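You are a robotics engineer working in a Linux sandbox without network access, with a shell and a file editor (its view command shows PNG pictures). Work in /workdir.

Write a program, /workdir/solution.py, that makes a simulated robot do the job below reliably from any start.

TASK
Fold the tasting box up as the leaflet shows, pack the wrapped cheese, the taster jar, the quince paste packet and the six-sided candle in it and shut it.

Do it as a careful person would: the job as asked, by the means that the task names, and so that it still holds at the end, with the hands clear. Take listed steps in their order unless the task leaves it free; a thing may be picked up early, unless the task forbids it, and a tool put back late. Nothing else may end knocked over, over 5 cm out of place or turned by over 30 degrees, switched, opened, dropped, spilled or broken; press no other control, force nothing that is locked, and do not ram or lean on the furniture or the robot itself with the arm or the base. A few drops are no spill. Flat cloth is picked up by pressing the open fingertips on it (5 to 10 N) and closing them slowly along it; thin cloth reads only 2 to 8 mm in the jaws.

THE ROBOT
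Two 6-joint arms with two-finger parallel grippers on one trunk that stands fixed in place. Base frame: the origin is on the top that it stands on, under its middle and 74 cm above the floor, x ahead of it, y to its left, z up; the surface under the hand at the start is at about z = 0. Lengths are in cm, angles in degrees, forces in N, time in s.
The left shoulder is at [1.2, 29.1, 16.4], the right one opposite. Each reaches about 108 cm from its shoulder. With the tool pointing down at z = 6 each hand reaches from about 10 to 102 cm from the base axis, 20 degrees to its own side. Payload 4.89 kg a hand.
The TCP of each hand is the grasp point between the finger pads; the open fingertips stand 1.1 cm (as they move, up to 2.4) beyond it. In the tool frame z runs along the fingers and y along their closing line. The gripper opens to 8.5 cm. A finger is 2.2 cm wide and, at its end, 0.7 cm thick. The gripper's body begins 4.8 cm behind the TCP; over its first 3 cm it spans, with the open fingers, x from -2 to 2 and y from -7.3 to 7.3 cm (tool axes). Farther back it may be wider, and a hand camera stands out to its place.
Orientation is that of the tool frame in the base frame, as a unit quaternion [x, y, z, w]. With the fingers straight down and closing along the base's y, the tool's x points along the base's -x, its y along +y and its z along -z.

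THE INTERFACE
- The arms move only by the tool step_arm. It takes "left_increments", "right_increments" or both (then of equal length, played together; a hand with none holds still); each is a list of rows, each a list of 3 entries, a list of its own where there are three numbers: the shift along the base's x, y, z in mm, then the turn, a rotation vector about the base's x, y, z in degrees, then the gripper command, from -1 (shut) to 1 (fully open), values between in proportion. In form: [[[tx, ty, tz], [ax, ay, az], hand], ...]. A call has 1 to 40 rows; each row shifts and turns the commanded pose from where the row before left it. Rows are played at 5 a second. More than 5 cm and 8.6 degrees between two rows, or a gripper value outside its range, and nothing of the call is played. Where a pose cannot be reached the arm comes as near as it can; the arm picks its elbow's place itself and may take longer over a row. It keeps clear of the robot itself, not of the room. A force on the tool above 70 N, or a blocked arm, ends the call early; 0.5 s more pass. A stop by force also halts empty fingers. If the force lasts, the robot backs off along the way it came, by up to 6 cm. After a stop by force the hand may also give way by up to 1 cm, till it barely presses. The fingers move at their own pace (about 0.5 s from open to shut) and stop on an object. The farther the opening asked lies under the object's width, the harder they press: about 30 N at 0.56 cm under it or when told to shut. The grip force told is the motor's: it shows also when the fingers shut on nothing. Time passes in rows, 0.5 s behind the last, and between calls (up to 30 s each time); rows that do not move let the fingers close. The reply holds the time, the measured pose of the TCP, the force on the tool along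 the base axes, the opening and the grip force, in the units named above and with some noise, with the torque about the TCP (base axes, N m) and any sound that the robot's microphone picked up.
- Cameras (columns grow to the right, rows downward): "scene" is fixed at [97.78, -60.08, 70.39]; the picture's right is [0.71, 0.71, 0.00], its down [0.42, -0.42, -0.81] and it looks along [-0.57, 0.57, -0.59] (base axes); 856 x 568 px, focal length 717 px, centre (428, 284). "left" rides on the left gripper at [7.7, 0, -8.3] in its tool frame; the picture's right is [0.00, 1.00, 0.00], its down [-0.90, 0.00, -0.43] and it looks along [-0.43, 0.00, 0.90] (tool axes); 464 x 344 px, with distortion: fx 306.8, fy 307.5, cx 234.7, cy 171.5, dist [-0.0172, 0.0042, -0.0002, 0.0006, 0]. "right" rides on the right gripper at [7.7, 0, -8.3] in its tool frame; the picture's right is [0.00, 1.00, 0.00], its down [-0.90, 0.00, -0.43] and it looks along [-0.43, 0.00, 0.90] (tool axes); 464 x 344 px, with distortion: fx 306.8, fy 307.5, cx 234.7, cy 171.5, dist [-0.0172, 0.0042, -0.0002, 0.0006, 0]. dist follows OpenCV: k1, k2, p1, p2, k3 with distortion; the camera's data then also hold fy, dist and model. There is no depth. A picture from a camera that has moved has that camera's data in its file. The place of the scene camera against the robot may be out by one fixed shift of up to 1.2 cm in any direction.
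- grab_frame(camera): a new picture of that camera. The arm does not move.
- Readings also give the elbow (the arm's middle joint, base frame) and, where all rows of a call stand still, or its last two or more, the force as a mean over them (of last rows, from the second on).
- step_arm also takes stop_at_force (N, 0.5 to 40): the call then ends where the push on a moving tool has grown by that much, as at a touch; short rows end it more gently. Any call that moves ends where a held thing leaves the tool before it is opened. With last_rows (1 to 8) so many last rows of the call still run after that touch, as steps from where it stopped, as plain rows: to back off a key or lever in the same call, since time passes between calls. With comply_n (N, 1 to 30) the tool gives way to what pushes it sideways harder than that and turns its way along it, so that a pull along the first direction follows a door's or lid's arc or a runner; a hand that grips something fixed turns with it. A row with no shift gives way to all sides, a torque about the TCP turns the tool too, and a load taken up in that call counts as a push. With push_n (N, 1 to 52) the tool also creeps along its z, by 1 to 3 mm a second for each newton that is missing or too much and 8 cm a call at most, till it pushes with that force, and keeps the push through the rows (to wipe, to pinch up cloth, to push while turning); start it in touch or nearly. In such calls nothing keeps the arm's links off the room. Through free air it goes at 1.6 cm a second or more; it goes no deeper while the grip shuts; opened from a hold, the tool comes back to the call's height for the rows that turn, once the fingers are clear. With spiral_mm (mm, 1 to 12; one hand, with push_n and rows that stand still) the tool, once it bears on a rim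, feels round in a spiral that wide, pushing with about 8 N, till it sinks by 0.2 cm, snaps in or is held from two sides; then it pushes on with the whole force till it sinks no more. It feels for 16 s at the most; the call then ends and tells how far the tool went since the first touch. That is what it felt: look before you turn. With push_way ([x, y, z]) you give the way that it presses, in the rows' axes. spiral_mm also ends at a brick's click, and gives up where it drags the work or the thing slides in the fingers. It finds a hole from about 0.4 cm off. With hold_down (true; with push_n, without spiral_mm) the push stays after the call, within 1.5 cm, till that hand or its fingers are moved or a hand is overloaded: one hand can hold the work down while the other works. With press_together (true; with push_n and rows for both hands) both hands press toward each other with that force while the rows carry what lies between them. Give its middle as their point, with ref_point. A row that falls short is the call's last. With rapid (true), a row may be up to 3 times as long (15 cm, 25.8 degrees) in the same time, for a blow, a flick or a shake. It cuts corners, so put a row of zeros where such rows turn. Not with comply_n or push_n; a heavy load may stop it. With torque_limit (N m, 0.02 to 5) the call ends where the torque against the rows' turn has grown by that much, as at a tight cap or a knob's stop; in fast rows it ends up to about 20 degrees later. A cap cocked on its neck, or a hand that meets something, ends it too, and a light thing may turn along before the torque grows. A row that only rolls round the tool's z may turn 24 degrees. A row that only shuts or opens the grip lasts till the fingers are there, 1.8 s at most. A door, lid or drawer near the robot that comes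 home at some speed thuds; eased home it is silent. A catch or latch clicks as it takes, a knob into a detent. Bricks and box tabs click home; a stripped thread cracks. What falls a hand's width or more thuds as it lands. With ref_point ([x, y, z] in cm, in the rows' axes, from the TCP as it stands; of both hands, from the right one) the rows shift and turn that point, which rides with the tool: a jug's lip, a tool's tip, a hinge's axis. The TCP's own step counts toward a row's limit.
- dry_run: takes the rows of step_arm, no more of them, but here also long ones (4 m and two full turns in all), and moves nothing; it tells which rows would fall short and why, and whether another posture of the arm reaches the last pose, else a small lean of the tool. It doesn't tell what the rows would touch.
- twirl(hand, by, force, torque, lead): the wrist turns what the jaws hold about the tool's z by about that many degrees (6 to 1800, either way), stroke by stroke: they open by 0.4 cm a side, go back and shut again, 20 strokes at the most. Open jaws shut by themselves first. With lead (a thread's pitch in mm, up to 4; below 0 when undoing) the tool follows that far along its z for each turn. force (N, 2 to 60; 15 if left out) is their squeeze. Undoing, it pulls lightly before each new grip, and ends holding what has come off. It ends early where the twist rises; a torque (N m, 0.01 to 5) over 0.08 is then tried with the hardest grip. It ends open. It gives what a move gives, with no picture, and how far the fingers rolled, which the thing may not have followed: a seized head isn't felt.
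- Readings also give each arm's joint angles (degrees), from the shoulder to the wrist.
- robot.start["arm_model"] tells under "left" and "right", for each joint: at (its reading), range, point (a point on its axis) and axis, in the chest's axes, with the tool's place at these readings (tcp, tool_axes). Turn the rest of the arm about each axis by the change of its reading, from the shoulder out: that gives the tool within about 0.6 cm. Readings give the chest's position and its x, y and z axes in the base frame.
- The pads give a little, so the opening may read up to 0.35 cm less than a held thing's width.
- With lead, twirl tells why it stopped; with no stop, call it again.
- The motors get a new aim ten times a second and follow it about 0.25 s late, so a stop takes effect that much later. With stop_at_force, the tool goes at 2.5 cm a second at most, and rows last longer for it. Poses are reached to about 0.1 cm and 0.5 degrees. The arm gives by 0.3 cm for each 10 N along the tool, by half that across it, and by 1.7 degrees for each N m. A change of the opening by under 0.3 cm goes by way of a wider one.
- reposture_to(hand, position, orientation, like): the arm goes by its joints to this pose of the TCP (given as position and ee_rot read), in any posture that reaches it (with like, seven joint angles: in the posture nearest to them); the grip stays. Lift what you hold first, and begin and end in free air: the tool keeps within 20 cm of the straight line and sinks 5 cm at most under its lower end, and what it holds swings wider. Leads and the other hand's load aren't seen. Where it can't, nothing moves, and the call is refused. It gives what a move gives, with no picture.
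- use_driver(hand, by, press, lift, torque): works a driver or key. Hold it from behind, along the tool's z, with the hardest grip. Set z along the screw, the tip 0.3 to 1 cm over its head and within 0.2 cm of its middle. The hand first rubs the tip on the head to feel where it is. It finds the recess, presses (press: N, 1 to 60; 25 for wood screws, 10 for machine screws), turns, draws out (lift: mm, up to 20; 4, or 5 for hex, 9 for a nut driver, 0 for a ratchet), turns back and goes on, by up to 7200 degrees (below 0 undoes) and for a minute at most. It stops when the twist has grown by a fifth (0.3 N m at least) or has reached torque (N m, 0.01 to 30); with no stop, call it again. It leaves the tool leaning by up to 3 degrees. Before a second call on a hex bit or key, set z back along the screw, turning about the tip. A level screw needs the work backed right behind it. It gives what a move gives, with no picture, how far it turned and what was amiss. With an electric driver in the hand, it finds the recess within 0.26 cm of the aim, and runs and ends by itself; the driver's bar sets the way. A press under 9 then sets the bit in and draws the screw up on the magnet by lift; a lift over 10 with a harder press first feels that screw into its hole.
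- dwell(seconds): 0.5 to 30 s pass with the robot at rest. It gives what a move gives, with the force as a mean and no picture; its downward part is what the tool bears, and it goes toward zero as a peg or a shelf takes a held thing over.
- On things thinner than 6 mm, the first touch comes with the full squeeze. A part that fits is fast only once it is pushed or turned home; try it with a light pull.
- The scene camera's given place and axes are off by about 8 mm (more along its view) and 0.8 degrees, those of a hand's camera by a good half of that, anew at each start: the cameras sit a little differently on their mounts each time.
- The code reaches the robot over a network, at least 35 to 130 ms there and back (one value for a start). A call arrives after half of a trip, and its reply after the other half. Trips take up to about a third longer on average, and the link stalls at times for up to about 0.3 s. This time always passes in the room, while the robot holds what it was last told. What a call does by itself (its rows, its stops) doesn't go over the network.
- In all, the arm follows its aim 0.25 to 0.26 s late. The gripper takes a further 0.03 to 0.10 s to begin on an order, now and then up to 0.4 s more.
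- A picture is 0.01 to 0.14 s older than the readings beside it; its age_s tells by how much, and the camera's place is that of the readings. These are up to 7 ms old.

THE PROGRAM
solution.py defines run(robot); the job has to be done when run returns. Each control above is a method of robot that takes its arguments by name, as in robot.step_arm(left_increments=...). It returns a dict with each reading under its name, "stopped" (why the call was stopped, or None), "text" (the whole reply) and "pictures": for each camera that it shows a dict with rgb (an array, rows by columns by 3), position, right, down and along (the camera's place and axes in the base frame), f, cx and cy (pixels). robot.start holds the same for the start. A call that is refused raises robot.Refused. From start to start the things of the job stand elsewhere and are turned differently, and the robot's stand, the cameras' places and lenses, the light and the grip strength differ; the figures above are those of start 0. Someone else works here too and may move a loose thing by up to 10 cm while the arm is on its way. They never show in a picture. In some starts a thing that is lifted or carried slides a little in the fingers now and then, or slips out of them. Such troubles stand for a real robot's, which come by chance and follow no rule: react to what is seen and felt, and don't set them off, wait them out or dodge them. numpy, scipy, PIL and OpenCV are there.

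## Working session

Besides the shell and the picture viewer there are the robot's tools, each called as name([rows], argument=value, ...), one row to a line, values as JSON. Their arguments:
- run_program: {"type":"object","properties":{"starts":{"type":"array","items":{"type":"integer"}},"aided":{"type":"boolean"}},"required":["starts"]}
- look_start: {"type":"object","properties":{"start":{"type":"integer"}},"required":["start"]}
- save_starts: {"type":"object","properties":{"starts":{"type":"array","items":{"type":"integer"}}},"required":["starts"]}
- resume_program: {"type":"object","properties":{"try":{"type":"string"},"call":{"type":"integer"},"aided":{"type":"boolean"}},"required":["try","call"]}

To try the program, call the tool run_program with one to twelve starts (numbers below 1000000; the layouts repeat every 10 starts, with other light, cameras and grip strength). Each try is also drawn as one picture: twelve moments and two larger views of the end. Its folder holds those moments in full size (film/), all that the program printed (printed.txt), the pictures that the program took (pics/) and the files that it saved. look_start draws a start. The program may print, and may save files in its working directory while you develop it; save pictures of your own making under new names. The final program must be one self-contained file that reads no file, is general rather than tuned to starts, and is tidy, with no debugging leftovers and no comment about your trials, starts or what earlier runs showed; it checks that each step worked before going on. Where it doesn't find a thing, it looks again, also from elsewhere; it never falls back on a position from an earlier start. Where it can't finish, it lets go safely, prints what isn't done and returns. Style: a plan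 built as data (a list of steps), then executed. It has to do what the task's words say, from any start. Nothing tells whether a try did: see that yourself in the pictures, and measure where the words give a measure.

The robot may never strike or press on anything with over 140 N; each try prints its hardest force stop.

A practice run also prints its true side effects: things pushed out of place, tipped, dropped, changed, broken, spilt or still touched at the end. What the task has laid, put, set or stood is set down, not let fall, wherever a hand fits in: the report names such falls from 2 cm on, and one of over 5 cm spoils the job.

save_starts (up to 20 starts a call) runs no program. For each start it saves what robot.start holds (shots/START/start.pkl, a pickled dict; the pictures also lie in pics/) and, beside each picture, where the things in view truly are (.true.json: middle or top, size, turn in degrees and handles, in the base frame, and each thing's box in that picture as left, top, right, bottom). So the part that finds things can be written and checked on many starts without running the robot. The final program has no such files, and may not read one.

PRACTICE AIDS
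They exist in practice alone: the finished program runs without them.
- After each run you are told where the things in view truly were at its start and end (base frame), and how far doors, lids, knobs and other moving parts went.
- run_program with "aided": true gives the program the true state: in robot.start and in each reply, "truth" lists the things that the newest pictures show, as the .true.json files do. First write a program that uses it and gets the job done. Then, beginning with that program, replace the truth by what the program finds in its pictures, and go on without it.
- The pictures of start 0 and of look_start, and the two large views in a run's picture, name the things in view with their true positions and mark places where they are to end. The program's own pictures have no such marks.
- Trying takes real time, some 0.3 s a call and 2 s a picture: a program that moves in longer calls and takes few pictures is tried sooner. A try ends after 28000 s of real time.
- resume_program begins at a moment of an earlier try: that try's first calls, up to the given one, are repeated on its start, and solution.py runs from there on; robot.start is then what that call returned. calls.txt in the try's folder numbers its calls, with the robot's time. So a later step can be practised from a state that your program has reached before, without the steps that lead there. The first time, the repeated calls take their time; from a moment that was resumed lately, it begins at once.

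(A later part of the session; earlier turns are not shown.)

```bash
cd /workdir; cat src/a_geometry.py src/b_motion.py src/c_box.py
```

```text
"""Folds the tasting box as its leaflet shows, packs the four things in it and shuts it."""
import re
from collections import namedtuple
from contextlib import suppress
from itertools import compress, product

import cv2
import numpy as np
from scipy.ndimage import map_coordinates
from scipy.sparse.csgraph import dijkstra
from scipy.spatial.transform import Rotation

# ---------------------------------------------------------------- geometry (cm, degrees)

HANDS = ('left', 'right')
X, Y, UP = np.eye(3)
OPEN, FINGER = 8.5, 2.2                      # the widest opening and a finger's width
NOWHERE = (0, 0, 0)                          # the place at which a thing's own frame is the base frame

Pose = namedtuple('Pose', 'p R w')          # TCP, tool axes, opening


def sind(a):
    return np.sin(np.radians(a))


def cosd(a):
    return np.cos(np.radians(a))


def unit(v):
    return np.asarray(v, float) / np.linalg.norm(v)


def wrap(a):
    return (a + 180) % 360 - 180


def other(hand):
    return HANDS[hand == 'left']


def steps(a, b, size):
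    """Values from a to b, both included, at most `size` apart."""
    return np.linspace(a, b, max(1, int(np.ceil(abs(b - a) / size))) + 1)


def turn(yaw):
    """Rotation matrices about the vertical."""
    c, s, o = cosd(yaw), sind(yaw), np.zeros_like(yaw, float)
    return np.stack([np.stack(row, -1) for row in ((c, -s, o), (s, c, o), (o, o, o + 1))], -2)


def put(place, points):
    """Points of a thing's own frame in the base frame; a place is (x, y, yaw)."""
    return np.asarray(points, float) @ turn(place[2]).T + [place[0], place[1], 0]


def take(place, points):
    """Points of the base frame in a thing's own frame."""
    return (np.asarray(points, float) - [place[0], place[1], 0]) @ turn(place[2])


def tool(along, camera):
    """Tool axes with the fingers pointing `along` and the camera towards `camera`."""
    z = unit(along)
    x = unit(np.asarray(camera, float) - z * (z @ camera))
    return np.column_stack([x, np.cross(z, x), z])


def tip_length(w):
    """How far the fingertips stand beyond the TCP at an opening."""
    return np.sqrt(32.5 - (w / 2 - .6) ** 2) - 3.29


def tip_pose(tip, along, camera, w=0.):
    """The pose that has the middle between the fingertips at `tip`."""
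    R = tool(along, camera)
    return Pose(np.asarray(tip, float) - tip_length(w) * R[:, 2], R, w)


def heading(azimuth):
    return np.array([cosd(azimuth), sind(azimuth), 0])


def leaning(tip, lean, azimuth, roll=0., w=0.):
    """A hand that leans towards an azimuth; its camera is `roll` degrees on from that side."""
    along = -UP * cosd(lean) - heading(azimuth) * sind(lean)
    return tip_pose(tip, along, cosd(roll) * heading(azimuth) + sind(roll) * heading(azimuth + 90), w)


def placed(place, pose):
    return Pose(put(place, pose.p), turn(place[2]) @ pose.R, pose.w)


def moved(pose, shift=0., w=None):
    return Pose(pose.p + shift, pose.R, pose.w if w is None else w)


# ---------------------------------------------------------------- the arms

SHOULDER = np.array([6, 42, 16.39])
MIRROR = {'left': np.array([1., 1, 1]), 'right': np.array([1., -1, 1])}
JOINT_RANGE = np.array([[-170, 170], [-95, 112], [2, 164], [-66, 273], [12, 168], [-175, 175]], float)
UPPER, FORE, OFFSET, WRIST, REACH = 42.5, 39.2, 13.4, 10., 24.2


def dot(a, b):
    return (a * b).sum(-1)


def arm_plane(q1):
    o = np.zeros_like(q1)
    return np.stack([cosd(q1), -sind(q1), o], -1), np.stack([sind(q1), cosd(q1), o], -1)


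def joints(hand, p, R):
    """Joint angles for tool poses (any leading shape); NaN where a pose is out of reach."""
    z, x = R[..., 2] * MIRROR[hand], R[..., 0] * MIRROR[hand]
    wrist = p * MIRROR[hand] - REACH * z - SHOULDER
    with np.errstate(invalid='ignore', divide='ignore'):
        q1 = -np.degrees(np.arctan2(wrist[..., 1], wrist[..., 0])
                         + np.arcsin(OFFSET / np.hypot(wrist[..., 0], wrist[..., 1])))
        e, n = arm_plane(q1)
        q5 = np.degrees(np.arccos(-dot(z, n)))
        a = np.degrees(np.arctan2(-dot(z, e), -z[..., 2]))
        u = cosd(a)[..., None] * e - sind(a)[..., None] * UP
        r, h = dot(wrist - WRIST * u, e), wrist[..., 2] - WRIST * u[..., 2]
        q3 = np.degrees(np.arccos((r * r + h * h - UPPER ** 2 - FORE ** 2) / (2 * UPPER * FORE)))
    q2 = np.degrees(np.arctan2(r, h) - np.arctan2(FORE * sind(q3), UPPER + FORE * cosd(q3)))
    q6 = np.degrees(np.arctan2(dot(np.cross(u, x), z), -dot(u, x)))
    return np.stack([wrap(q1), q2, q3, (q2 + q3 - a + 66) % 360 - 66, q5, q6], -1)


def skeleton(q):
    """The left arm's sideways axis, elbow, wrist point, wrist axis and tool axes z and x."""
    c = [q[..., i, None] for i in range(6)]
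    e, n = arm_plane(q[..., 0])
    elbow = SHOULDER + UPPER * (sind(c[1]) * e + cosd(c[1]) * UP)
    wrist = elbow + FORE * (sind(c[1] + c[2]) * e + cosd(c[1] + c[2]) * UP)
    a = c[1] + c[2] - c[3]
    u = cosd(a) * e - sind(a) * UP
    z = -sind(c[4]) * (sind(a) * e + cosd(a) * UP) - cosd(c[4]) * n
    return n, elbow, wrist, u, z, np.cross(z, u) * sind(c[5]) - u * cosd(c[5])


def tool_at(hand, q):
    n, _, wrist, u, z, x = skeleton(q)
    z, x = z * MIRROR[hand], x * MIRROR[hand]
    return (wrist - OFFSET * n + WRIST * u) * MIRROR[hand] + REACH * z, np.stack([x, np.cross(z, x), z], -1)


# The arm as balls: first the links from the shoulder out, then the gripper, last the fingers.
LINK_RADII = [7, 6.5] + [6.3] * 2 + [5.2] * 6 + [5.8] * 3 + [4.2] * 7 + [4.4] * 6
GRIPPER = np.array([[0, 0, -26.5, 4.2], [0, 0, -21.5, 4.3], [0, 0, -16.5, 4.1], [0, 0, -12, 3.9], [0, 0, -8, 3.7],
                    [8.2, 0, -9.5, 2.6], [5, 0, -11, 1.8], [-4.2, 1.2, -9.8, 2.1], [-4.2, -1.2, -9.8, 2.1]])
RADII = np.array(LINK_RADII + list(GRIPPER[:, 3]) + [1.9, 1.6, 1.1, 1.1] * 2)
BERTH = RADII + np.pad([0, .5, 1, 1.3, 1, 1, 1.3, 2, 3, 4, .5, 1.5, 4.2] + [.5] * 7 + [2, 1.5, 1.5, .5, .3], (0, 18))    # kept by the controller
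ROOT, OUTER, LINKS, HAND = slice(0, 8), slice(20, None), slice(0, len(LINK_RADII)), slice(len(LINK_RADII), None)
FINGERS = np.isin(np.arange(len(RADII)), len(RADII) - np.array([1, 2, 5, 6]))


def hand_balls(tcp, x, z, w):
    y, w = np.cross(z, x), np.asarray(w, float)[..., None]
    tip = tip_length(w)
    finger = ((4.5 + .13 * w, -5.8), (1.9 + .38 * w, tip - 5.6), (w / 2 + .2, tip - 2.8), (w / 2 + .1, tip - .9))
    return np.stack([tcp + a * x + b * y + c * z for a, b, c, _ in GRIPPER]
                    + [tcp + s * b * y + c * z for s in (1, -1) for b, c in finger], -2)


def balls(hand, q, w):
    """Middles of the arm's balls for joint angles (..., 6) and openings (...)."""
    n, elbow, wrist, u, z, x = skeleton(q)
    top = SHOULDER + 0 * n
    links = ([top - 11 * UP, top + UP, top - 8 * n, top - 15.5 * n]
             + [top + (elbow - top) * t - 13.8 * n for t in np.arange(1, 7) / 7]
             + [elbow - d * n for d in (2, 8, 14.5)]
             + [elbow + (wrist - elbow) * t - .7 * n for t in np.arange(1, 8) / 8]
             + [wrist - d * n for d in (-1.5, 3.5, 8.5)]
             + [wrist - OFFSET * n + d * u for d in (-1.5, 2.5, 6.5)])
    tcp = wrist - OFFSET * n + WRIST * u + REACH * z
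    return np.concatenate([np.stack(links, -2), hand_balls(tcp, x, z, w)], -2) * MIRROR[hand]


def arm_balls(hand, poses):
    """The balls of an arm in each of some poses."""
    p, R, w = map(np.array, zip(*poses))
    return balls(hand, joints(hand, p, R), w)


def gap(a, ra, b, rb):
    """The least distance between two sets of balls."""
    d2 = dot(a, a)[..., :, None] + dot(b, b)[..., None, :] - 2 * a @ np.swapaxes(b, -1, -2)
    return (np.sqrt(np.maximum(d2, 0)) - ra[:, None] - rb).min((-1, -2))


def apart(a, b):
    """How far the balls of two arms are from where the controller stops them."""
    return gap(a, BERTH, b, BERTH) + .5


MAST = np.array([[0, 0, 2.5, 6.2], [5, 0, 10.5, 3.8], [0, 0, 10.5, 4], [-6, 0, 10.5, 3.8]]
                + [[-.2 * (z - 13), 0, z, 3.2] for z in range(15, 90, 5)])


# ---------------------------------------------------------------- moving the arms

class Trouble(Exception):
    """A step did not go as planned."""


class OutOfReach(Trouble):
    """The controller did not let an arm go all the way."""


class NoWay(Trouble):
    """No way through free air was found for an arm."""


class Arms:
    """Plays lists of poses and keeps track of what the arms were told and what they feel."""

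    def __init__(self, robot):
        self.robot = robot
        self.last = robot.start
        self.heard = []
        self.aim = {hand: self.pose(hand) for hand in HANDS}

    def pose(self, hand):
        R = Rotation.from_quat(self.last[hand + '_ee_rot']).as_matrix()
        return Pose(np.array(self.last[hand + '_position']), R, min(OPEN, self.width(hand)))

    def width(self, hand):
        return max(0., self.last[hand + '_grip_width'])

    def force(self, hand):
        return np.array(self.last[hand + '_ft_force'])

    def settle(self, hand):
        """Takes the measured pose as the commanded one; true in free air and after a stop."""
        self.aim[hand] = moved(self.pose(hand), w=self.aim[hand].w)

    def rows(self, hand, way, speed):
        """The rows along a way, each with the pose that it ends at."""
        rows, a = [], self.aim[hand]
        for b in way:
            shift = b.p - a.p
            spin = Rotation.from_matrix(b.R @ a.R.T).as_rotvec(degrees=True)
            n = max(1, int(np.ceil(max(np.linalg.norm(shift) / speed, np.linalg.norm(spin) / 8))))
            row = [list(shift * 10 / n), list(spin / n), float(np.clip(2 * b.w / OPEN - 1, -1, 1))]
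            rows += [(row, b)] * n
            a = b
        return rows

    def play(self, ways, speed=3., still=1, **options):
        """Moves along {hand: poses}; tells whether a touch that was asked for ended the move."""
        rows = {hand: self.rows(hand, way, speed) for hand, way in ways.items()}
        count = max(map(len, rows.values())) + still
        for some in rows.values():
            some += [([[0, 0, 0], [0, 0, 0], some[-1][0][2]], some[-1][1])] * (count - len(some))
        for first in range(0, count, 40):
            part = {hand + '_increments': [row for row, _ in some[first:first + 40]] for hand, some in rows.items()}
            self.last = self.robot.step_arm(**part, **options)
            self.heard += re.findall(r'\w+', ' '.join(re.findall(r'heard: (.*)', self.last['text'])))
            stop = self.last['stopped']
            short = re.search(r'row \d+: ([^;]*); short by ([\d.]+) cm and ([\d.]+) degrees', self.last['text'])
            if short and not stop and max(float(short[2]), float(short[3]) / 6) > .45:
                self.aim.update({hand: moved(self.pose(hand), w=some[min(count, first + 40) - 1][1].w) for hand, some in rows.items()})
                raise OutOfReach(short[1])
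            if not stop:
                continue
            row = re.search(r'row (\d+)', stop)
            done = min(count, first + (int(row.group(1)) if row else 1)) - 1
            for hand, some in rows.items():
                self.aim[hand] = moved(self.pose(hand), w=some[done][1].w)
            if 'as much as was asked' in stop:
                return True
            if 'left the tool' not in stop:
                raise Trouble(stop)
            rest = {hand: list({id(pose): pose for _, pose in some[done:]}.values()) for hand, some in rows.items()}
            return self.play(rest, speed, still, **options)
        self.aim.update({hand: way[-1] for hand, way in ways.items()})
        return False

    def go(self, hand, *way, **options):
        return self.play({hand: list(way)}, **options)

    def shift(self, hand, by, w=None, **options):
        return self.go(hand, moved(self.aim[hand], by, w), **options)

    def touch(self, hand, by, force=3):
        return self.shift(hand, by, speed=.2, still=0, stop_at_force=force)

    def press(self, hand, direction, force, **options):
        self.shift(hand, 0, still=5, push_n=force, push_way=list(direction), **options)

    def back_off(self, hand, by, w=None):
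        """Leaves a contact, in which the commanded pose may have crept."""
        self.shift(hand, by, w, still=2)
        self.settle(hand)


# ---------------------------------------------------------------- the box, the leaflet and the things

# The box's frame has its origin under the middle of the base and y towards the lid.
RIGHT, LEFT, BACK, FRONT = 1, -1, 1, -1
SIDE_NAME, END_NAME = {RIGHT: 'right', LEFT: 'left'}, {BACK: 'back', FRONT: 'front'}
CARD, WALL, LID, FLAP, WING = .3, 5.3, 18.29, 4.4, 4.5
SIDE_X, EAR_Y, FRONT_Y, BACK_Y, WING_X = 9.12, 9.3, -9.7, 9.65, 8.7
LID_Y = BACK_Y + WALL
FLAP_Y = LID_Y + LID

Panel = namedtuple('Panel', 'parent at out outline')       # the crease's place and the way from it to the panel


def both_sides(*half):
    return list(half) + [(-x, y) for x, y in reversed(half)]


PANELS = {
    'base': Panel(None, (0, BACK_Y), (0, -1), both_sides((9.16, -9.8), (9.16, BACK_Y))),
    'front wall': Panel('base', (0, FRONT_Y), (0, -1), both_sides((9.26, -15), (9.26, FRONT_Y))),
    'wall top': Panel('front wall', (0, -15), (0, -1), both_sides((8.9, -15.62), (8.9, -15))),
    'inner wall': Panel('wall top', (0, -15.62), (0, -1), both_sides((8.6, -20.8), (8.9, -15.62))),
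    'back wall': Panel('base', (0, BACK_Y), (0, 1), both_sides((9.16, BACK_Y), (9.16, LID_Y))),
    'lid': Panel('back wall', (0, LID_Y), (0, 1), both_sides((WING_X, LID_Y), (WING_X, FLAP_Y))),
    'flap': Panel('lid', (0, FLAP_Y), (0, 1), both_sides((8.25, FLAP_Y), (7.05, 37.68))),
}
for side, word in SIDE_NAME.items():
    PANELS[f'{word} side'] = Panel('base', (side * SIDE_X, 0), (side, 0), np.array(
        [(SIDE_X, -EAR_Y), (14.48, -EAR_Y), (14.48, EAR_Y), (SIDE_X, EAR_Y)]) * (side, 1))
    PANELS[f'{word} wing'] = Panel('lid', (side * WING_X, 0), (side, 0), np.array(
        [(WING_X, 15.3), (10, 15.85), (11.2, 17), (12.4, 18.8), (13.25, 20.6), (13.25, 30.75), (WING_X, 32.55)]) * (side, 1))
    for end, which in END_NAME.items():
        PANELS[f'{word} {which} ear'] = Panel(f'{word} side', (0, end * EAR_Y), (0, end), np.array(
            [(9.32, EAR_Y), (14.26, EAR_Y), (14.26, 13.3), (13.3, 15.27), (9.32, 15.27)]) * (side, end))


def panel_frames(place, angles):
    """For each panel the rotation and shift from the flat blank to the base frame."""
    frames = {None: (turn(place[2]), put(place, [0, 0, 0]))}
    for name, panel in PANELS.items():
        R, t = frames[panel.parent]
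        x, y = panel.out
        K, a = np.array([[0, 0, -x], [0, 0, -y], [x, y, 0]]), angles.get(name, 0)
        bend, at = np.eye(3) + sind(a) * K + (1 - cosd(a)) * K @ K, np.array([*panel.at, CARD / 2])
        frames[name] = R @ bend, t + R @ (at - bend @ at)
    return frames


def panel_corners(angles):
    """The corners of each panel in the box's frame."""
    frames = panel_frames((0, 0, 0), angles)
    return {name: np.asarray(panel.outline) @ frames[name][0][:, :2].T + frames[name][1] for name, panel in PANELS.items()}


def box_slabs(place, angles):
    """The panels as slabs: middle, axes and half sizes."""
    frames, slabs = panel_frames(place, angles), []
    for name, panel in PANELS.items():
        (R, t), low, high = frames[name], np.min(panel.outline, 0), np.max(panel.outline, 0)
        slabs.append((R @ [*(low + high) / 2, CARD / 2] + t, R, np.array([*(high - low) / 2, CARD / 2])))
    return slabs


def slab_gap(points, slabs):
    """The distance from each point to the nearest slab."""
    least = np.full(points.shape[:-1], 99. ** 2)
    for middle, R, half in slabs:
        beyond = np.maximum(np.abs((points - middle) @ R) - half, 0)
        least = np.minimum(least, np.einsum('...i,...i', beyond, beyond))
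    return np.sqrt(least)


# The leaflet's frame has its origin under the middle of its foot and y towards its back.
BOARD_WIDTH, BOARD_LENGTH, BOARD_SLOPE, FOOT = 42., 30.4, 60., 19.3
BOARD_EDGE, BOARD_UP = -FOOT / 2 * Y, np.array([0, cosd(BOARD_SLOPE), sind(BOARD_SLOPE)])
LEAFLET_FOOT = np.array(both_sides((BOARD_WIDTH / 2, -FOOT / 2), (BOARD_WIDTH / 2, FOOT / 2)))
LEAFLET_GRIPS = [tip_pose(BOARD_EDGE + BOARD_UP * (BOARD_LENGTH - 3), -BOARD_UP, camera * X, OPEN) for camera in (1, -1)]


def leaflet_slabs(place):
    R = turn(place[2])
    board = R @ np.column_stack([X, BOARD_UP, np.cross(X, BOARD_UP)])
    return [(put(place, BOARD_EDGE + BOARD_UP * BOARD_LENGTH / 2), board, np.array([BOARD_WIDTH / 2, BOARD_LENGTH / 2, .3])),
            (put(place, [0, 0, 0]), R, np.array([BOARD_WIDTH / 2, FOOT / 2, .5])),
            (put(place, [0, 3.4, 7]), R, np.array([1, 5, 7]))]


def polygon(corners, width):
    """A regular outline that is `width` across its flats, with a flat towards x."""
    a = (np.arange(corners) + .5) * 360 / corners
    return np.column_stack([cosd(a), sind(a)]) * width / 2 / cosd(180 / corners)


# Each thing is gripped across its own x; after `period` degrees it looks the same again.
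Thing = namedtuple('Thing', 'outline height period middle rim')
THINGS = {
    'cheese': Thing(polygon(24, 5.2), 2.8, 15, 'white', 'white'),
    'jar': Thing(polygon(24, 4.8), 3.1, 15, 'white', 'yellow'),
    'quince paste': Thing(np.array(both_sides((2.2, -3.3), (2.2, 3.3))), 2.4, 180, 'red', 'red'),
    'candle': Thing(polygon(6, 4.3), 2.6, 60, 'yellow', 'yellow'),
}


def thing_slab(name, place):
    thing = THINGS[name]
    return put(place, [0, 0, thing.height / 2]), turn(place[2]), np.array([*thing.outline.max(0), thing.height / 2])


def grasp(name, lean=0, roll=0, spin=0):
    """The hand's pose on a thing, in the thing's frame; with a spin of 90 it grips the thing's length."""
    tip = 1.7 * UP - .8 * (UP * cosd(lean) + Y * sind(lean)) + .6 * sind(lean) * UP
    return placed((0, 0, spin), leaning(tip, lean, 90, roll, 2 * THINGS[name].outline[:, int(spin == 90)].max()))


def all_grasps(name):
    return [grasp(name, *how) for how in product((0, 20, 35, 48), (0, 180), (0, 90)[:1 + (THINGS[name].period == 180)])]
```

```bash
cd /workdir; cat dev/mocks.sh dev/ms.py; cat dev/mock1.py; cat dev/why.py; cat dev/ed.py
```

```text
#!/bin/bash
# mocks.sh K...: two at a time -> /tmp/mock_K.txt
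cd /workdir; echo "$@" | tr ' ' '\n' | xargs -P2 -I{} sh -c 'V=1 python3 dev/mock1.py {} > /tmp/mock_{}.txt 2>&1'
"""ms.py K...: one line per mock log"""
import sys,re,os
for k in sys.argv[1:]:
    if not os.path.exists(f'/tmp/mock_{k}.txt'): continue
    out=[]; nr=0; t='?'
    for l in open(f'/tmp/mock_{k}.txt'):
        m=re.match(r'  (\S.{25}) (left|right) ([\d.]+) t=(\d+) cpu (\d+) ?(.*)',l)
        if m: out.append(f"{m[2][0].upper()}"+(m[3] if float(m[3])<2 else '')+(f"(cpu{m[5]})" if int(m[5])>25 else '')+m[6]); t=m[4]
        elif 'no route' in l: nr+=1
        elif l.startswith(('prepare','==','survey')): out.append(l[l.find('{'):].strip() if l.startswith('survey') and '{}' not in l else '')
        elif l.strip().startswith('stroke'): out.append('s')
        elif l.strip().startswith('park'): out.append('p')
        elif l.strip().startswith('leaflet'): out.append('LF')
        else: out.append('<'+re.sub(r'\s+',' ',l.strip())[:100]+'>')
    print(k,' '.join(filter(None,out)),'t',t,'noroute',nr)
"""Kinematic dry run of src/*.py with an oracle in place of the cameras."""
import sys,pickle,json,glob,time,os
os.environ['OMP_NUM_THREADS']=os.environ['OPENBLAS_NUM_THREADS']='1'
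exec(compile(''.join(open(f).read() for f in sorted(glob.glob('/workdir/src/*.py'))),'/tmp/all.py','exec'))
open('/tmp/all.py','w').write(''.join(open(f).read() for f in sorted(glob.glob('/workdir/src/*.py'))))
np.set_printoptions(precision=1,suppress=True,linewidth=200)
L=pickle.load(open('/workdir/dev/layouts.pkl','rb'))
for k,c in {0:(17.7,1.6,88),1:(16.2,-2.5,92),9:(17.9,1.4,89),2:(-16,8,90),3:(-26,14,90),4:(-21,11,90),6:(-21,14,90),7:(-21,13,90)}.items(): L[k]['leaflet']=np.array(c,float)
for k in (5,8): L[k]['leaflet']=np.array([*put(L[k]['leaflet'],[0,9.65,0])[:2],L[k]['leaflet'][2]])
L[6]['leaflet']=np.array([-17.4,9.3,95])
def jitter(k):
    g=np.random.default_rng(k); b=L[k%10]; s=np.array([g.uniform(-4,4),g.uniform(-9,9),0])
    for _ in range(5000):
        d=dict(table=(b['table'][0]+s,b['table'][1]),leaflet=b['leaflet']+s+g.uniform(-1,1,3)*[2,4,6],place=b['place']+s+g.uniform(-1,1,3)*[3,5,14],things={})
        r=Room(); r.set_table(*d['table']); r.leaflet=d['leaflet']; F=Footprint(outlines([{}])); C=r.fixed_circles()
        if F.gaps(d['place'][None],C[3:]).min()<1 or Footprint([LEAFLET_FOOT]).gaps(d['leaflet'][None],FEET).min()<-1 or r.inside(put(d['place'],[(x,y,0) for x in(-7,7) for y in(-15,30)])).min()<0: 
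            if _%50==49: s*=.8
            continue
        for n,p in b['things'].items():
            for _ in range(300):
                q=p+s+g.uniform(-1,1,3)*[10,8,180]; c=np.array([[*q[:2],3.5]]); O=np.vstack([C,r.thing_circles(r.things)])
                if r.inside(c)[0]>3 and F.gaps(d['place'][None],c).min()>.5 and (np.linalg.norm(O[:,:2]-q[:2],axis=1)-O[:,2]).min()>5: r.things[n]=q; break
        if len(r.things)==4: d['things']=r.things; return d
class Mock:
    class Refused(Exception): pass
    def __init__(s,k):
        s.start=pickle.load(open(f'/workdir/shots/{k%10}/start.pkl','rb')); s.s={a:b for a,b in s.start.items() if a!='pictures'}; s.s['text']=''; s.s['left_grasp_force']=s.s['right_grasp_force']=0; s.job=None; s.worst={}; s.calls=0
    def step_arm(s,**kw):
        s.s=dict(s.s,stopped=None,text=''); n=set(); s.calls+=1; P={}
        for h in HANDS:
            rows=kw.get(h+'_increments'); P[h]=[]
            if rows is None: continue
            n.add(len(rows)); json.dumps(rows); total=np.zeros(3)
            if 'stop_at_force' in kw and kw['stop_at_force']<5.5: rows=rows[:max(1,len(rows)*55//100)]; s.s['stopped']=f'row {len(rows)} as much as was asked'
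            for d,a,g in rows:
                assert np.linalg.norm(d)<=50 and np.linalg.norm(a)<=8.6 and -1<=g<=1,(d,a,g)
                total+=d
                s.s[h+'_position']=list(np.array(s.s[h+'_position'])+np.array(d)/10); r=Rotation.from_rotvec(a,degrees=True)*Rotation.from_quat(s.s[h+'_ee_rot']); s.s[h+'_ee_rot']=list(r.as_quat()); s.s[h+'_grip_width']=4.25*(g+1)
                P[h].append(Pose(np.array(s.s[h+'_position']),r.as_matrix(),4.25*(g+1)))
        assert len(n)==1 and 1<=max(n)<=40; s.s['clock']+=.2*max(n)+.65
        if 'push_n' in kw:
            s.s['text']='heard: click'
            for h in HANDS: s.s[h+'_ft_force']=list(-np.array(kw['push_way'])*kw['push_n'])
        B={}
        for h in HANDS:
            p=P[h] or [Pose(np.array(s.s[h+'_position']),Rotation.from_quat(s.s[h+'_ee_rot']).as_matrix(),s.s[h+'_grip_width'])]
            r=Room(); r.fence=(-99,99); B[h],c=r.clear_at(h,p,leaflet_slabs(s.leaflet))
            if P[h]: s.note('room '+h,c.min())
        s.note('arms',apart(B['left'],B['right']).min()+.5)
        return s.s
    def note(s,what,v):
        if not v>.3 and v<s.worst.get(what,9): s.worst[what]=round(float(v),1)
class Stop(BaseException): pass
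class Dry(Job):
    def look(s,*c): return []
    def survey(s):
        s.arms.play({hand: [s.above(hand, moved(s.arms.aim[hand], -s.arms.aim[hand].p[2] * UP), (45, 40, 35))] for hand in HANDS})
        s.look_round((90, 20, -50, -125, -175))
        r=s.room; d=L[s.k]; r.set_table(*d['table']); r.place,r.things=d['place'].copy(),dict(d['things']); r.set_leaflet(d['leaflet'])
        for hand, (y, side) in product(HANDS, ((-8, 80), (22, -80))):
            point = put(r.place, y * Y); home = SHOULDER * MIRROR[hand] - point
            s.look_at(hand, point, np.degrees(np.arctan2(home[1], home[0])) + side)
    def travel(s,hand,goal):
        t=time.time(); ok=Job.travel(s,hand,goal)
        if not ok and os.environ.get('V'): print('       no route',hand,joints(hand,*s.arms.pose(hand)[:2]),joints(hand,*goal[:2]),'other',joints(other(hand),*s.arms.pose(other(hand))[:2]),s.arms.pose(other(hand)).p,s.arms.pose(hand).p,s.clear_at(hand,[s.arms.pose(hand)],s.balls_of(other(hand))),'->',goal.p,s.clear_at(hand,[goal]),s.clear_at(hand,[goal],s.balls_of(other(hand))),round(time.time()-t,1))
        return ok
    def retreat(s):
        s.nt=getattr(s,'nt',0)+1
        if s.nt>int(os.environ.get('NT',5)): raise Stop()
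        Job.retreat(s)
    def measure(s,*a): return True
    def find_thing(s,*a): return True
    def bear_on(s,hand,pose,inward,load): s.go(hand,pose); return .4
    def feel_table(s,h,p): s.go(h,p); return 0.
    def force(s,h): return np.array([6*np.sign(s.tip(h)[0]),0,0])
    def drag(s,h,*a):
        w=s.arms.width; s.arms.width=lambda h:.3; Job.drag(s,h,*a); s.arms.width=w
    def find_leaflet(s,v): return True
    def move_leaflet(s,g):
        a=s.room.leaflet; s.robot.leaflet=np.array([300,0,0.]); Job.move_leaflet(s,g); s.robot.leaflet=s.room.leaflet; print('     leaflet',a,'->',s.room.leaflet)
    def set_down(s,h,p,g): s.arms.go(h,placed(p,g)); return True
    def check_held(s,*a): pass
    def stroke(s,goal):
        a=s.room.place; Job.stroke(s,goal); print('     stroke',a,'->',s.room.place,'goal',goal)
    def park(s,name,*a):
        b=s.room.things[name]; Job.park(s,name,*a); print('     park',name,b,'->',s.room.things[name])
    def arrange(s,*a):
        c=Job.arrange(s,*a); s.c=c; return c
    def do(s,coming):
        t=time.time(); s.n=0; ok=Job.do(s,coming); print(f'  {coming[0].name[:26]:26} {s.c.hand} {s.c.score:.1f} t={s.arms.last["clock"]:.0f} cpu {time.time()-t:.0f}',s.robot.worst or '',flush=True); s.robot.worst={}; return ok
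if __name__=='__main__':
    t=time.time(); angles={}
    for step in PLAN: step.prepare(angles); angles=step.after
    print('prepare',round(time.time()-t,1),[[len(p.helps or ()) for v in s.options for p in v.parts] for s in PLAN])
    for k in map(int,sys.argv[1:]):
        if k>9: L[k]=jitter(k)
        print('==',k); r=Mock(k); r.leaflet=L[k]['leaflet']; j=Dry(r); j.k=k; j.survey(); print('survey',round(r.s['clock']),r.worst); r.worst={}; coming=list(PLAN)
        try:
            while coming and j.do(coming): del coming[0]
            if j.room.leaflet_home is not None: j.move_leaflet(j.room.leaflet_home)
        except (Trouble,Stop,Exception) as e: print('TROUBLE',repr(e), '' if isinstance(e,(Trouble,Stop)) else __import__('traceback').format_exc()[-400:])
        pickle.dump((vars(j.room),len(PLAN)-len(coming)),open(f'/tmp/fail_{k}.pkl','wb'))
        print('left',len(coming),'calls',r.calls)
exec(open('/workdir/dev/mock1.py').read().split("if __name__")[0])
angles={}
for step in PLAN: step.prepare(angles); angles=step.after
def room(k,i,place=None):
    r=Room(); d=L[k]; r.set_table(*d['table']); r.set_leaflet(d['leaflet']); r.place,r.things=d['place'].copy() if place is None else np.array(place,float),dict(d['things']); r.angles=PLAN[i].before; return r
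def parts(hand,poses,slabs):
    p,R,w=map(np.array,zip(*poses)); q=joints(hand,p,R); B=balls(hand,q,w)
    d=dict(joint=np.minimum(q - JOINT_RANGE[:, 0], JOINT_RANGE[:, 1] - q)/3,table=(B[..., 2] - RADII)[..., 2:-8],mast=gap(B, RADII, MAST[:, :3], MAST[:, 3])[:,None],self=gap(B[..., OUTER, :], RADII[OUTER], B[..., ROOT, :], RADII[ROOT])[:,None],slab=(slab_gap(B, slabs) - RADII)[...,2:])
    if np.isnan(q).any(): return 'unreach'
    n=min(d,key=lambda n:d[n].min()); return f'{n}{tuple(map(int,np.unravel_index(d[n].argmin(),d[n].shape)))}={d[n].min():.1f}'
def why(r,i,things=()):
    st=PLAN[i]; here=r.place[None]; sl=r.slabs(things); print(st.name,'rests',r.inside(put(r.place,st.rests)).min().round(1),'sweep',st.sweep.gaps(here,r.fixed_circles()).min().round(1))
    for v in st.options:
        print(' ',v.how,end=': ')
        for h in HANDS:
            for p in v.parts: print(h[0],parts(h,[placed(r.place,x) for x in p.way],sl),'help',r.best_help(h,here,p,sl,st.tall,0,4)[0].round(1),end='; ')
        print()
def failed(k):
    r=Room(); v,i=pickle.load(open(f'/tmp/fail_{k}.pkl','rb')); vars(r).update(v); return r,i
def draw(r,marks=(),S=3,title=''):
    I=np.full((170*S,130*S,3),255,'u1')
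    px=lambda P:np.int32(np.column_stack([(np.asarray(P)[:,0]+45)*S,(85-np.asarray(P)[:,1])*S]))
    tb,hf=r.table; cv2.fillConvexPoly(I,px(put(tb,[[a*hf[0],b*hf[1],0] for a,b in((1,1),(1,-1),(-1,-1),(-1,1))])),(200,200,150))
    for x,y,q in FEET: cv2.circle(I,tuple(map(int,px([[x,y]])[0])),int(q*S),(60,60,60),-1)
    for lf,c in ((r.leaflet,(0,0,255)),):
        cv2.polylines(I,[px(put(lf,LEAFLET_FOOT@np.eye(3)[:2]))],True,(0,0,0),1); cv2.polylines(I,[px(put(lf,[[21,-9.6,0],[-21,-9.6,0]]))],False,c,2)
    for n,c in panel_corners(r.angles).items(): cv2.fillConvexPoly(I,px(put(r.place,c)),(110,160,200)); cv2.polylines(I,[px(put(r.place,c))],True,(40,60,90),1)
    for n,p in r.things.items(): cv2.fillConvexPoly(I,px(put(p,THINGS[n].outline@np.eye(3)[:2])),dict(c=(255,255,255),j=(0,120,200),q=(0,0,220))[n[0]] if n!='candle' else (0,220,240))
    for P,c,q in marks:
        for p in (px(P) if len(P) else []): cv2.circle(I,tuple(map(int,p)),q,c,1)
    cv2.putText(I,title,(3,14),0,.5,(0,0,0),1); return I
def sub(f,a,b,n=1):
    import glob
    f=glob.glob(f'/workdir/src/{f}*.py')[0] if '/' not in f else f
    s=open(f).read(); assert s.count(a)>=1,(f,a); open(f,'w').write(s.replace(a,b) if n==0 else s.replace(a,b,n))
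def between(f,a,b,new):
    import glob
    f=glob.glob(f'/workdir/src/{f}*.py')[0] if '/' not in f else f
    s=open(f).read(); i=s.index(a); j=s.index(b,i+1) if b else len(s); open(f,'w').write(s[:i]+new+s[j:])
```

```bash
cd /workdir; cat src/d_sight.py
```

```text
# ---------------------------------------------------------------- seeing

CAMERAS = (*HANDS, 'scene')


def ramp(value, low, high):
    return np.clip((value - low) / (high - low), 0, 1)


def tints(rgb):
    """Red against green and green against blue, free of brightness."""
    log = np.log(rgb + 6)
    return log[..., 0] - log[..., 1], log[..., 1] - log[..., 2]


def like_card(rgb):
    a, b = tints(rgb)
    return ramp(a, .03, .11) * ramp(a, .62, .48) * ramp(b, .1, .2) * ramp(b, .85, .65)


def like_table(rgb):
    a, b = tints(rgb)
    return ramp(a, -.14, -.24) * ramp(b, .22, .14) * ramp(b, -.3, -.2)


def like_background(rgb):
    a, b = tints(rgb)
    return ramp(a + np.minimum(b, 0), -.04, -.14)


def like_paper(rgb):
    a, b = tints(rgb)
    return ramp(a, -.14, -.06) * ramp(a, .2, .12) * ramp(b, -.14, -.05) * ramp(b, .32, .2) * ramp(rgb[..., 1], 45, 70)


def like_red(rgb):
    a, b = tints(rgb)
    return ramp(a - b, .1, .35) * ramp(a, .15, .3)


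def like_yellow(rgb):
    a, b = tints(rgb)
    return ramp(a, -.12, -.02) * ramp(b, .2, .35) * ramp(b - 1.5 * a, .08, .26) * ramp(rgb[..., 0], 45, 85)


def like_thing(rgb):
    return 1 - like_background(rgb)


LOOKS = {'white': like_paper, 'red': like_red, 'yellow': like_yellow}


class View:
    """A picture, its camera and the robot's own parts that hide something in it."""

    def __init__(self, camera, picture, poses, fixes):
        self.camera, self.fixes = camera, fixes
        self.rgb = picture['rgb'].astype(np.float32)
        self.position = np.array(picture['position'], float)
        self.axes = np.column_stack([picture[name] for name in ('right', 'down', 'along')])
        self.focal = np.array([picture['f'], picture.get('fy', picture['f'])])
        self.centre = np.array([picture['cx'], picture['cy']])
        self.dist = picture.get('dist', np.zeros(5))
        coarse = np.dstack(np.meshgrid(*(np.arange(2, n + 2, 4) for n in self.rgb.shape[1::-1])))
        self.rays = np.dstack([(coarse - self.centre) / self.focal, np.ones(coarse.shape[:2])]) @ self.axes.T
        self.depth = first_hit(self.position, self.rays, robot_balls(poses, camera))

    @property
    def eye(self):
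        return self.position + self.axes @ self.fixes[self.camera][:3]

    def project(self, points):
        """Pixels of points, and whether they lie in the picture."""
        axes = self.axes @ Rotation.from_rotvec(self.fixes[self.camera][3:], degrees=True).as_matrix()
        d = (points - self.eye) @ axes
        x, y = np.clip(np.moveaxis(d[..., :2] / np.maximum(d[..., 2:], .1), -1, 0), -1.5, 1.5)
        k1, k2, p1, p2, k3 = self.dist
        r = x * x + y * y
        s = 1 + r * (k1 + r * (k2 + r * k3))
        pixels = self.centre + self.focal * np.stack([x * s + 2 * p1 * x * y + p2 * (r + 2 * x * x),
                                                      y * s + 2 * p2 * x * y + p1 * (r + 2 * y * y)], -1)
        return pixels, (d[..., 2] > 3) & ((pixels > 4) & (pixels < np.array(self.rgb.shape[1::-1]) - 5)).all(-1)

    def colours(self, pixels):
        return np.stack([map_coordinates(self.rgb[..., c], [pixels[..., 1], pixels[..., 0]], order=1, mode='nearest')
                         for c in range(3)], -1)

    def shows(self, points):
        """Pixels of points, and whether nothing of the robot is in the way."""
        pixels, seen = self.project(points)
        column, row = (pixels[seen] // 4).astype(int).T
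        seen[seen] = self.depth[row, column] > np.linalg.norm(points[seen] - self.eye, axis=-1)
        return pixels, seen


def robot_balls(poses, camera):
    """The balls (x, y, z, radius) of the robot that may be in a camera's way."""
    parts = [MAST]
    for hand, pose in poses.items():
        some = np.column_stack([arm_balls(hand, [pose])[0], RADII])
        parts.append(np.vstack([some[LINKS], some[-8:]]) if hand == camera else some)
    return np.vstack(parts)


def first_hit(eye, rays, parts):
    """How far each ray goes from the eye before it meets one of the balls."""
    middles = parts[:, :3] - eye
    along = rays / np.linalg.norm(rays, axis=-1, keepdims=True) @ middles.T
    hit = (dot(middles, middles) - along ** 2 < (parts[:, 3] + .2) ** 2) & (along > 0)
    return np.where(hit, along, np.inf).min(-1)


def border(outline, spacing=.7):
    """Points along a convex outline, each with its outward normal."""
    outline, found = np.asarray(outline, float), []
    for a, b in zip(outline, np.roll(outline, -1, 0)):
        normal = unit([b[1] - a[1], a[0] - b[0]])
        normal *= np.sign(normal @ (a - outline.mean(0)))
        n = max(1, round(np.linalg.norm(b - a) / spacing))
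        found += [[*(a + (b - a) * (k + .5) / n), 0, *normal, 0] for k in range(n)]
    return np.array(found)


BORDERS = [border(panel.outline) for panel in PANELS.values()]
EDGE_PANEL = np.repeat(np.arange(len(PANELS)), [len(some) for some in BORDERS])
EDGE_POINT, EDGE_NORMAL = np.split(np.vstack(BORDERS), 2, 1)
EDGE_POINT[(EDGE_POINT[:, 1] < -20.7) & (np.abs(np.abs(EDGE_POINT[:, 0]) - 5) < 1.7), 1] -= .28      # the tabs
BLOOM = .45                                 # pixels by which bright card spreads over the dark table


def carried(frames, panels, points):
    """Points of the flat blank, each taken along by its panel."""
    R, t = (np.array([frames[name][i] for name in PANELS])[panels] for i in (0, 1))
    return (R @ points[..., None])[..., 0] + t


def silhouette(frames, eye):
    """The box's outline as an eye sees it: panels, points of the blank, and points just outside of them."""
    at = carried(frames, EDGE_PANEL, EDGE_POINT)
    up, out = (carried(frames, EDGE_PANEL, EDGE_POINT + d) - at for d in (UP, EDGE_NORMAL))
    ray = at + up * CARD / 2 - eye
    upper = (dot(up, ray) < 0) != (dot(out, ray) < 0)
    at = at + up * CARD * upper[:, None]
    away = np.cross(np.cross(up, out), ray)
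    away *= np.sign(dot(away, out + up * np.where(upper, 1, -1)[:, None]))[:, None]
    away /= np.linalg.norm(away, axis=1, keepdims=True)
    free = np.ones(len(at), bool)
    for name, edge in zip(PANELS, BORDERS):
        R, t = frames[name]
        origin, rays = (eye - t) @ R, (at + .2 * away - eye) @ R
        hit = origin + rays * ((CARD / 2 - origin[2]) / rays[:, 2:])
        free &= (hit @ edge[:, 3:].T - dot(edge[:, :3], edge[:, 3:])).max(1) > .12
    return EDGE_PANEL[free], (EDGE_POINT + UP * CARD * upper[:, None])[free], (at + away / 2)[free]


def find_edges(view, frames, reach):
    """Where the picture has the box's outline, looking `reach` cm to both sides of the expected one."""
    panels, points, beside = silhouette(frames, view.eye)
    at = carried(frames, panels, points)
    pixels, seen = view.shows(at)
    panels, points, at, beside, pixels = (a[seen] for a in (panels, points, at, beside, pixels))
    normals = view.project(beside)[0] - pixels
    scale = 2 * np.linalg.norm(normals, axis=1, keepdims=True)
    normals *= 2 / scale
    far = int(np.clip(reach * scale.max(initial=0), 2, 40))
    s = np.arange(-far - 4, far + 5)
    colours = view.colours(pixels[:, None] + s[:, None] * normals[:, None])
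    card, back, s = like_card(colours), like_background(colours), s[4:-4]
    fit = np.minimum(card[:, :-8] + card[:, 1:-7] + card[:, 2:-6], back[:, 6:-2] + back[:, 7:-1] + back[:, 8:]) / 3
    step = colours[:, 3:-5, 0] - colours[:, 5:-3, 0]
    fit = (fit > .6) * (np.abs(s) <= reach * scale + 2) * np.maximum(step, 0) / (1 + np.abs(s) / (reach * scale + 2))
    found, pixels = fit.max(1) > 6, pixels + s[fit.argmax(1), None] * normals
    colours = view.colours(pixels[:, None] + np.arange(-3.5, 3.6, .5)[:, None] * normals[:, None])
    warmth = colours @ [1, -.6, -.2]
    inner, outer = warmth[:, :3].mean(1, keepdims=True), warmth[:, -3:].mean(1, keepdims=True)
    offset = ((warmth[:, 3:-3] - outer) / np.maximum(inner - outer, 1)).sum(1) / 2 - 2.25
    found &= np.abs(offset) < 1.5
    return [a[found] for a in (panels, points, pixels + (offset[:, None] - BLOOM) * normals, normals, scale[:, 0])], len(found)


Fit = namedtuple('Fit', 'place angles doubt share count')
MOUNT_ERROR = {'left': [.3] * 3 + [.35] * 3, 'right': [.3] * 3 + [.35] * 3, 'scene': [.6] * 3 + [.6] * 3}


def fit_box(views, place, angles, loose, reaches=(1.2, .6, .3), cameras=()):
    """Fits the box's place, the `loose` angles (name: spread) and the `cameras`' mounts to the outline in views."""
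    fixes = views[0].fixes
    prior = np.concatenate([place, [angles.get(name, 0) for name in loose], np.zeros(6 * len(cameras))])
    spread = np.concatenate([[3, 3, 10], list(loose.values())] + [MOUNT_ERROR[name] for name in cameras])
    x = np.concatenate([prior[:3 + len(loose)]] + [fixes[name] for name in cameras])

    def frames_of(x):
        fixes.update(zip(cameras, x[3 + len(loose):].reshape(-1, 6)))
        return panel_frames(x[:3], {**angles, **dict(zip(loose, x[3:]))})

    def misses(x):
        frames = frames_of(x)
        return np.concatenate([dot(view.project(carried(frames, panels, points))[0] - pixels, normals)
                               / np.hypot(1, .06 * scale) for view, (panels, points, pixels, normals, scale) in edges])

    for reach in reaches:
        edges, expected = zip(*(find_edges(view, frames_of(x), reach) for view in views))
        edges = list(zip(views, edges))
        for width in (1 + 5 * reach, .5 + 3 * reach, .5 + reach):
            miss = misses(x)
            slope = np.column_stack([(misses(x + d) - miss) / .01 for d in .01 * np.eye(len(x))])
            weighed = slope.T / (1 + (miss / width) ** 2) ** 2 / 3
            spreads = np.linalg.inv(weighed @ slope + np.diag(spread ** -2.))
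            x = x - spreads @ (weighed @ miss + (x - prior) / spread ** 2)
    good = int((np.abs(misses(x)) < 1.5).sum())
    doubt = np.sqrt(np.diag(spreads))
    return Fit(x[:3], {**angles, **dict(zip(loose, x[3:]))}, dict(zip(['x', 'y', 'yaw', *loose], doubt)),
               good / max(1, sum(expected)), good)


def card_evidence(view, inside):
    """The picture at a quarter of its size: 1 for card over the table, -1 for bare table, else 0."""
    rgb = cv2.resize(view.rgb, view.depth.shape[::-1], interpolation=cv2.INTER_AREA)
    ground = view.position - view.rays * view.position[2] / np.minimum(view.rays[..., 2:], -.01)
    return (like_card(rgb) * (inside(ground) > 1.5) - like_table(rgb)) * np.isinf(view.depth)


def search_box(views, inside, place, angles, loose, unsure):
    """Shifts the box and bends its `loose` panels till they cover the card in the views; `unsure` ones may be anywhere."""
    evidence = [card_evidence(view, inside) for view in views]
    prior = np.array([*place, *(angles.get(name, 0) for name in loose)], float)
    spread = np.array([3, 3, 10, *(40 if name in unsure else size for name, size in loose.items())])
    cuts = np.cumsum([len(some) for some in BORDERS])[:-1]

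    def merit(x):
        frames = panel_frames(x[:3], {**angles, **dict(zip(loose, x[3:]))})
        points, total = carried(frames, EDGE_PANEL, EDGE_POINT + UP * CARD / 2), 0
        for view, chart in zip(views, evidence):
            mask = np.zeros(chart.shape, np.uint8)
            for outline in np.split(np.int32(view.project(points)[0] * 4 - 6), cuts):
                cv2.fillPoly(mask, [outline], 1, shift=4)
            total += chart[mask > 0].sum()
        return total - 8 * (((x - prior) / spread) ** 2).sum()

    x, axes = prior, np.diag([1, 1, 2] + [5] * len(loose))
    best = merit(x)
    for size in (4, 2, 1, .5):
        moves = [sign * size * axis for axis in axes for sign in (1, -1)]
        moves += [k * axes[3 + list(loose).index(name)] for name in unsure for k in range(-27, 16, 3) if size > 1]
        for _ in range(6):
            before = best
            for move in moves:
                if (x + move)[3:].min(initial=0) > -60 and (tried := merit(x + move)) > best:
                    best, x = tried, x + move
            if best == before:
                break
    return x[:3], {**angles, **dict(zip(loose, x[3:]))}


def plan_view(views, like, z, xs, ys):
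    """A level plane as the views show it: 1 where it looks alike, -1 where not, 0 where it is not seen."""
    points = np.dstack([*np.meshgrid(xs, ys, indexing='ij'), np.full((len(xs), len(ys)), z)])
    total, weight = np.zeros(points.shape[:2]), np.full(points.shape[:2], .02)
    for view in views:
        pixels, seen = view.shows(points)
        near = (50 / np.linalg.norm(points[seen] - view.eye, axis=-1)) ** 2
        total[seen] += near * (2 * like(view.colours(pixels[seen])) - 1)
        weight[seen] += near
    return total / weight


def match(views, pattern, area, cell, yaws, allowed):
    """The best place in an area (x0, x1, y0, y1) for a pattern: layers of look, height, points and weight."""
    half = int(max(np.linalg.norm(points, axis=1).max() for _, _, points, _ in pattern) / cell) + 2
    xs, ys = (np.arange(a - half * cell, b + (half + 1) * cell, cell) for a, b in (area[:2], area[2:]))
    planes = {key: plan_view(views, *key, xs, ys) for key in {layer[:2] for layer in pattern}}
    spots = np.dstack(np.meshgrid(xs[half:-half], ys[half:-half], indexing='ij'))
    barred = 9 * ~allowed(spots)
    best = -np.inf, None
    for yaw in yaws:
        score = 0
        for like, z, points, weight in pattern:
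            kernel = np.zeros((2 * half + 1,) * 2)
            np.add.at(kernel, tuple(np.rint(points @ turn(yaw)[:2, :2].T / cell).astype(int).T + half), weight / len(points))
            score = score + cv2.filter2D(planes[like, z], -1, kernel)[half:-half, half:-half]
        score = score - barred
        if score.max() > best[0]:
            best = score.max(), np.array([*spots[score >= score.max()][0], yaw])
    return best


def band(outlines, low, high, cell):
    """Points that lie from `low` to `high` outside of some convex outlines (under 0: inside)."""
    corners = np.vstack(outlines)
    points = np.dstack(np.meshgrid(*(np.arange(a - high, b + high, cell) for a, b in
                                     zip(corners.min(0), corners.max(0))))).reshape(-1, 2)
    edges = [border(outline, 99) for outline in outlines]
    out = np.min([(points @ e[:, 3:5].T - dot(e[:, :3], e[:, 3:])).max(1) for e in edges], 0)
    return points[(out >= low) & (out <= high)]


def box_pattern(angles):
    lying = [corners[:, :2] for corners in panel_corners(angles).values() if corners[:, 2].max() < 2.5]
    return [(like_card, .2, band(lying, -99, .1, 1), .6), (like_card, .2, band(lying, .6, 3.5, 1), -.4)]


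def leaflet_pattern():
    half, across = BOARD_WIDTH / 2, np.arange(-20.5, 21)
    pattern = [(like_table, 0, np.array([(x, BOARD_EDGE[1] - y) for x in across for y in (1, 2)]), .15)]
    for up in (1, 8, 15, 22, 28.5):
        _, y, z = BOARD_EDGE + BOARD_UP * up
        pattern += [(like_paper, z, np.array([(x, y) for x in across]), .11),
                    (like_paper, z, np.array([(s * (half + x), y) for s in (1, -1) for x in (1, 2, 3)]), -.04)]
    _, y, z = BOARD_EDGE + BOARD_UP * (BOARD_LENGTH + 2)
    return pattern + [(like_paper, z, np.array([(x, y) for x in across]), -.1)]


def thing_pattern(thing, cell, shape=1.):
    """The colours of a thing's top and, with the weight `shape`, its outline against the table."""
    outline, middle, rim = [thing.outline], LOOKS[thing.middle], LOOKS[thing.rim]
    return [(like_thing, thing.height / 2, band(outline, -9, -.1, cell), .3 * shape),
            (like_thing, thing.height / 2, band(outline, .2, 1.1, cell), -.4 * shape),
            (middle, thing.height, band(outline, -9, -1, cell), .35),
            (rim, thing.height - .3, band(outline, -.45, -.05, cell), .35),
            (rim, thing.height * .7, band(outline, .3, 1.1, cell), -.3)]


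def find_table(views):
    """The table's top as a rectangle: its place and half sizes."""
    xs, ys = np.arange(-45, 100, .5), np.arange(-100, 100, .5)
    top = cv2.morphologyEx(np.uint8(plan_view(views, like_table, 0, xs, ys) > .1), cv2.MORPH_OPEN, np.ones((7, 7)))
    _, labels, stats, _ = cv2.connectedComponentsWithStats(top)
    big = stats[:, cv2.CC_STAT_AREA] > .08 * top.sum()
    i, j = np.nonzero(top * big[labels])
    middle, size, yaw = cv2.minAreaRect(np.float32(np.column_stack([xs[i], ys[j]])))
    return np.array([*middle, yaw]), np.array(size) / 2 + .7
```

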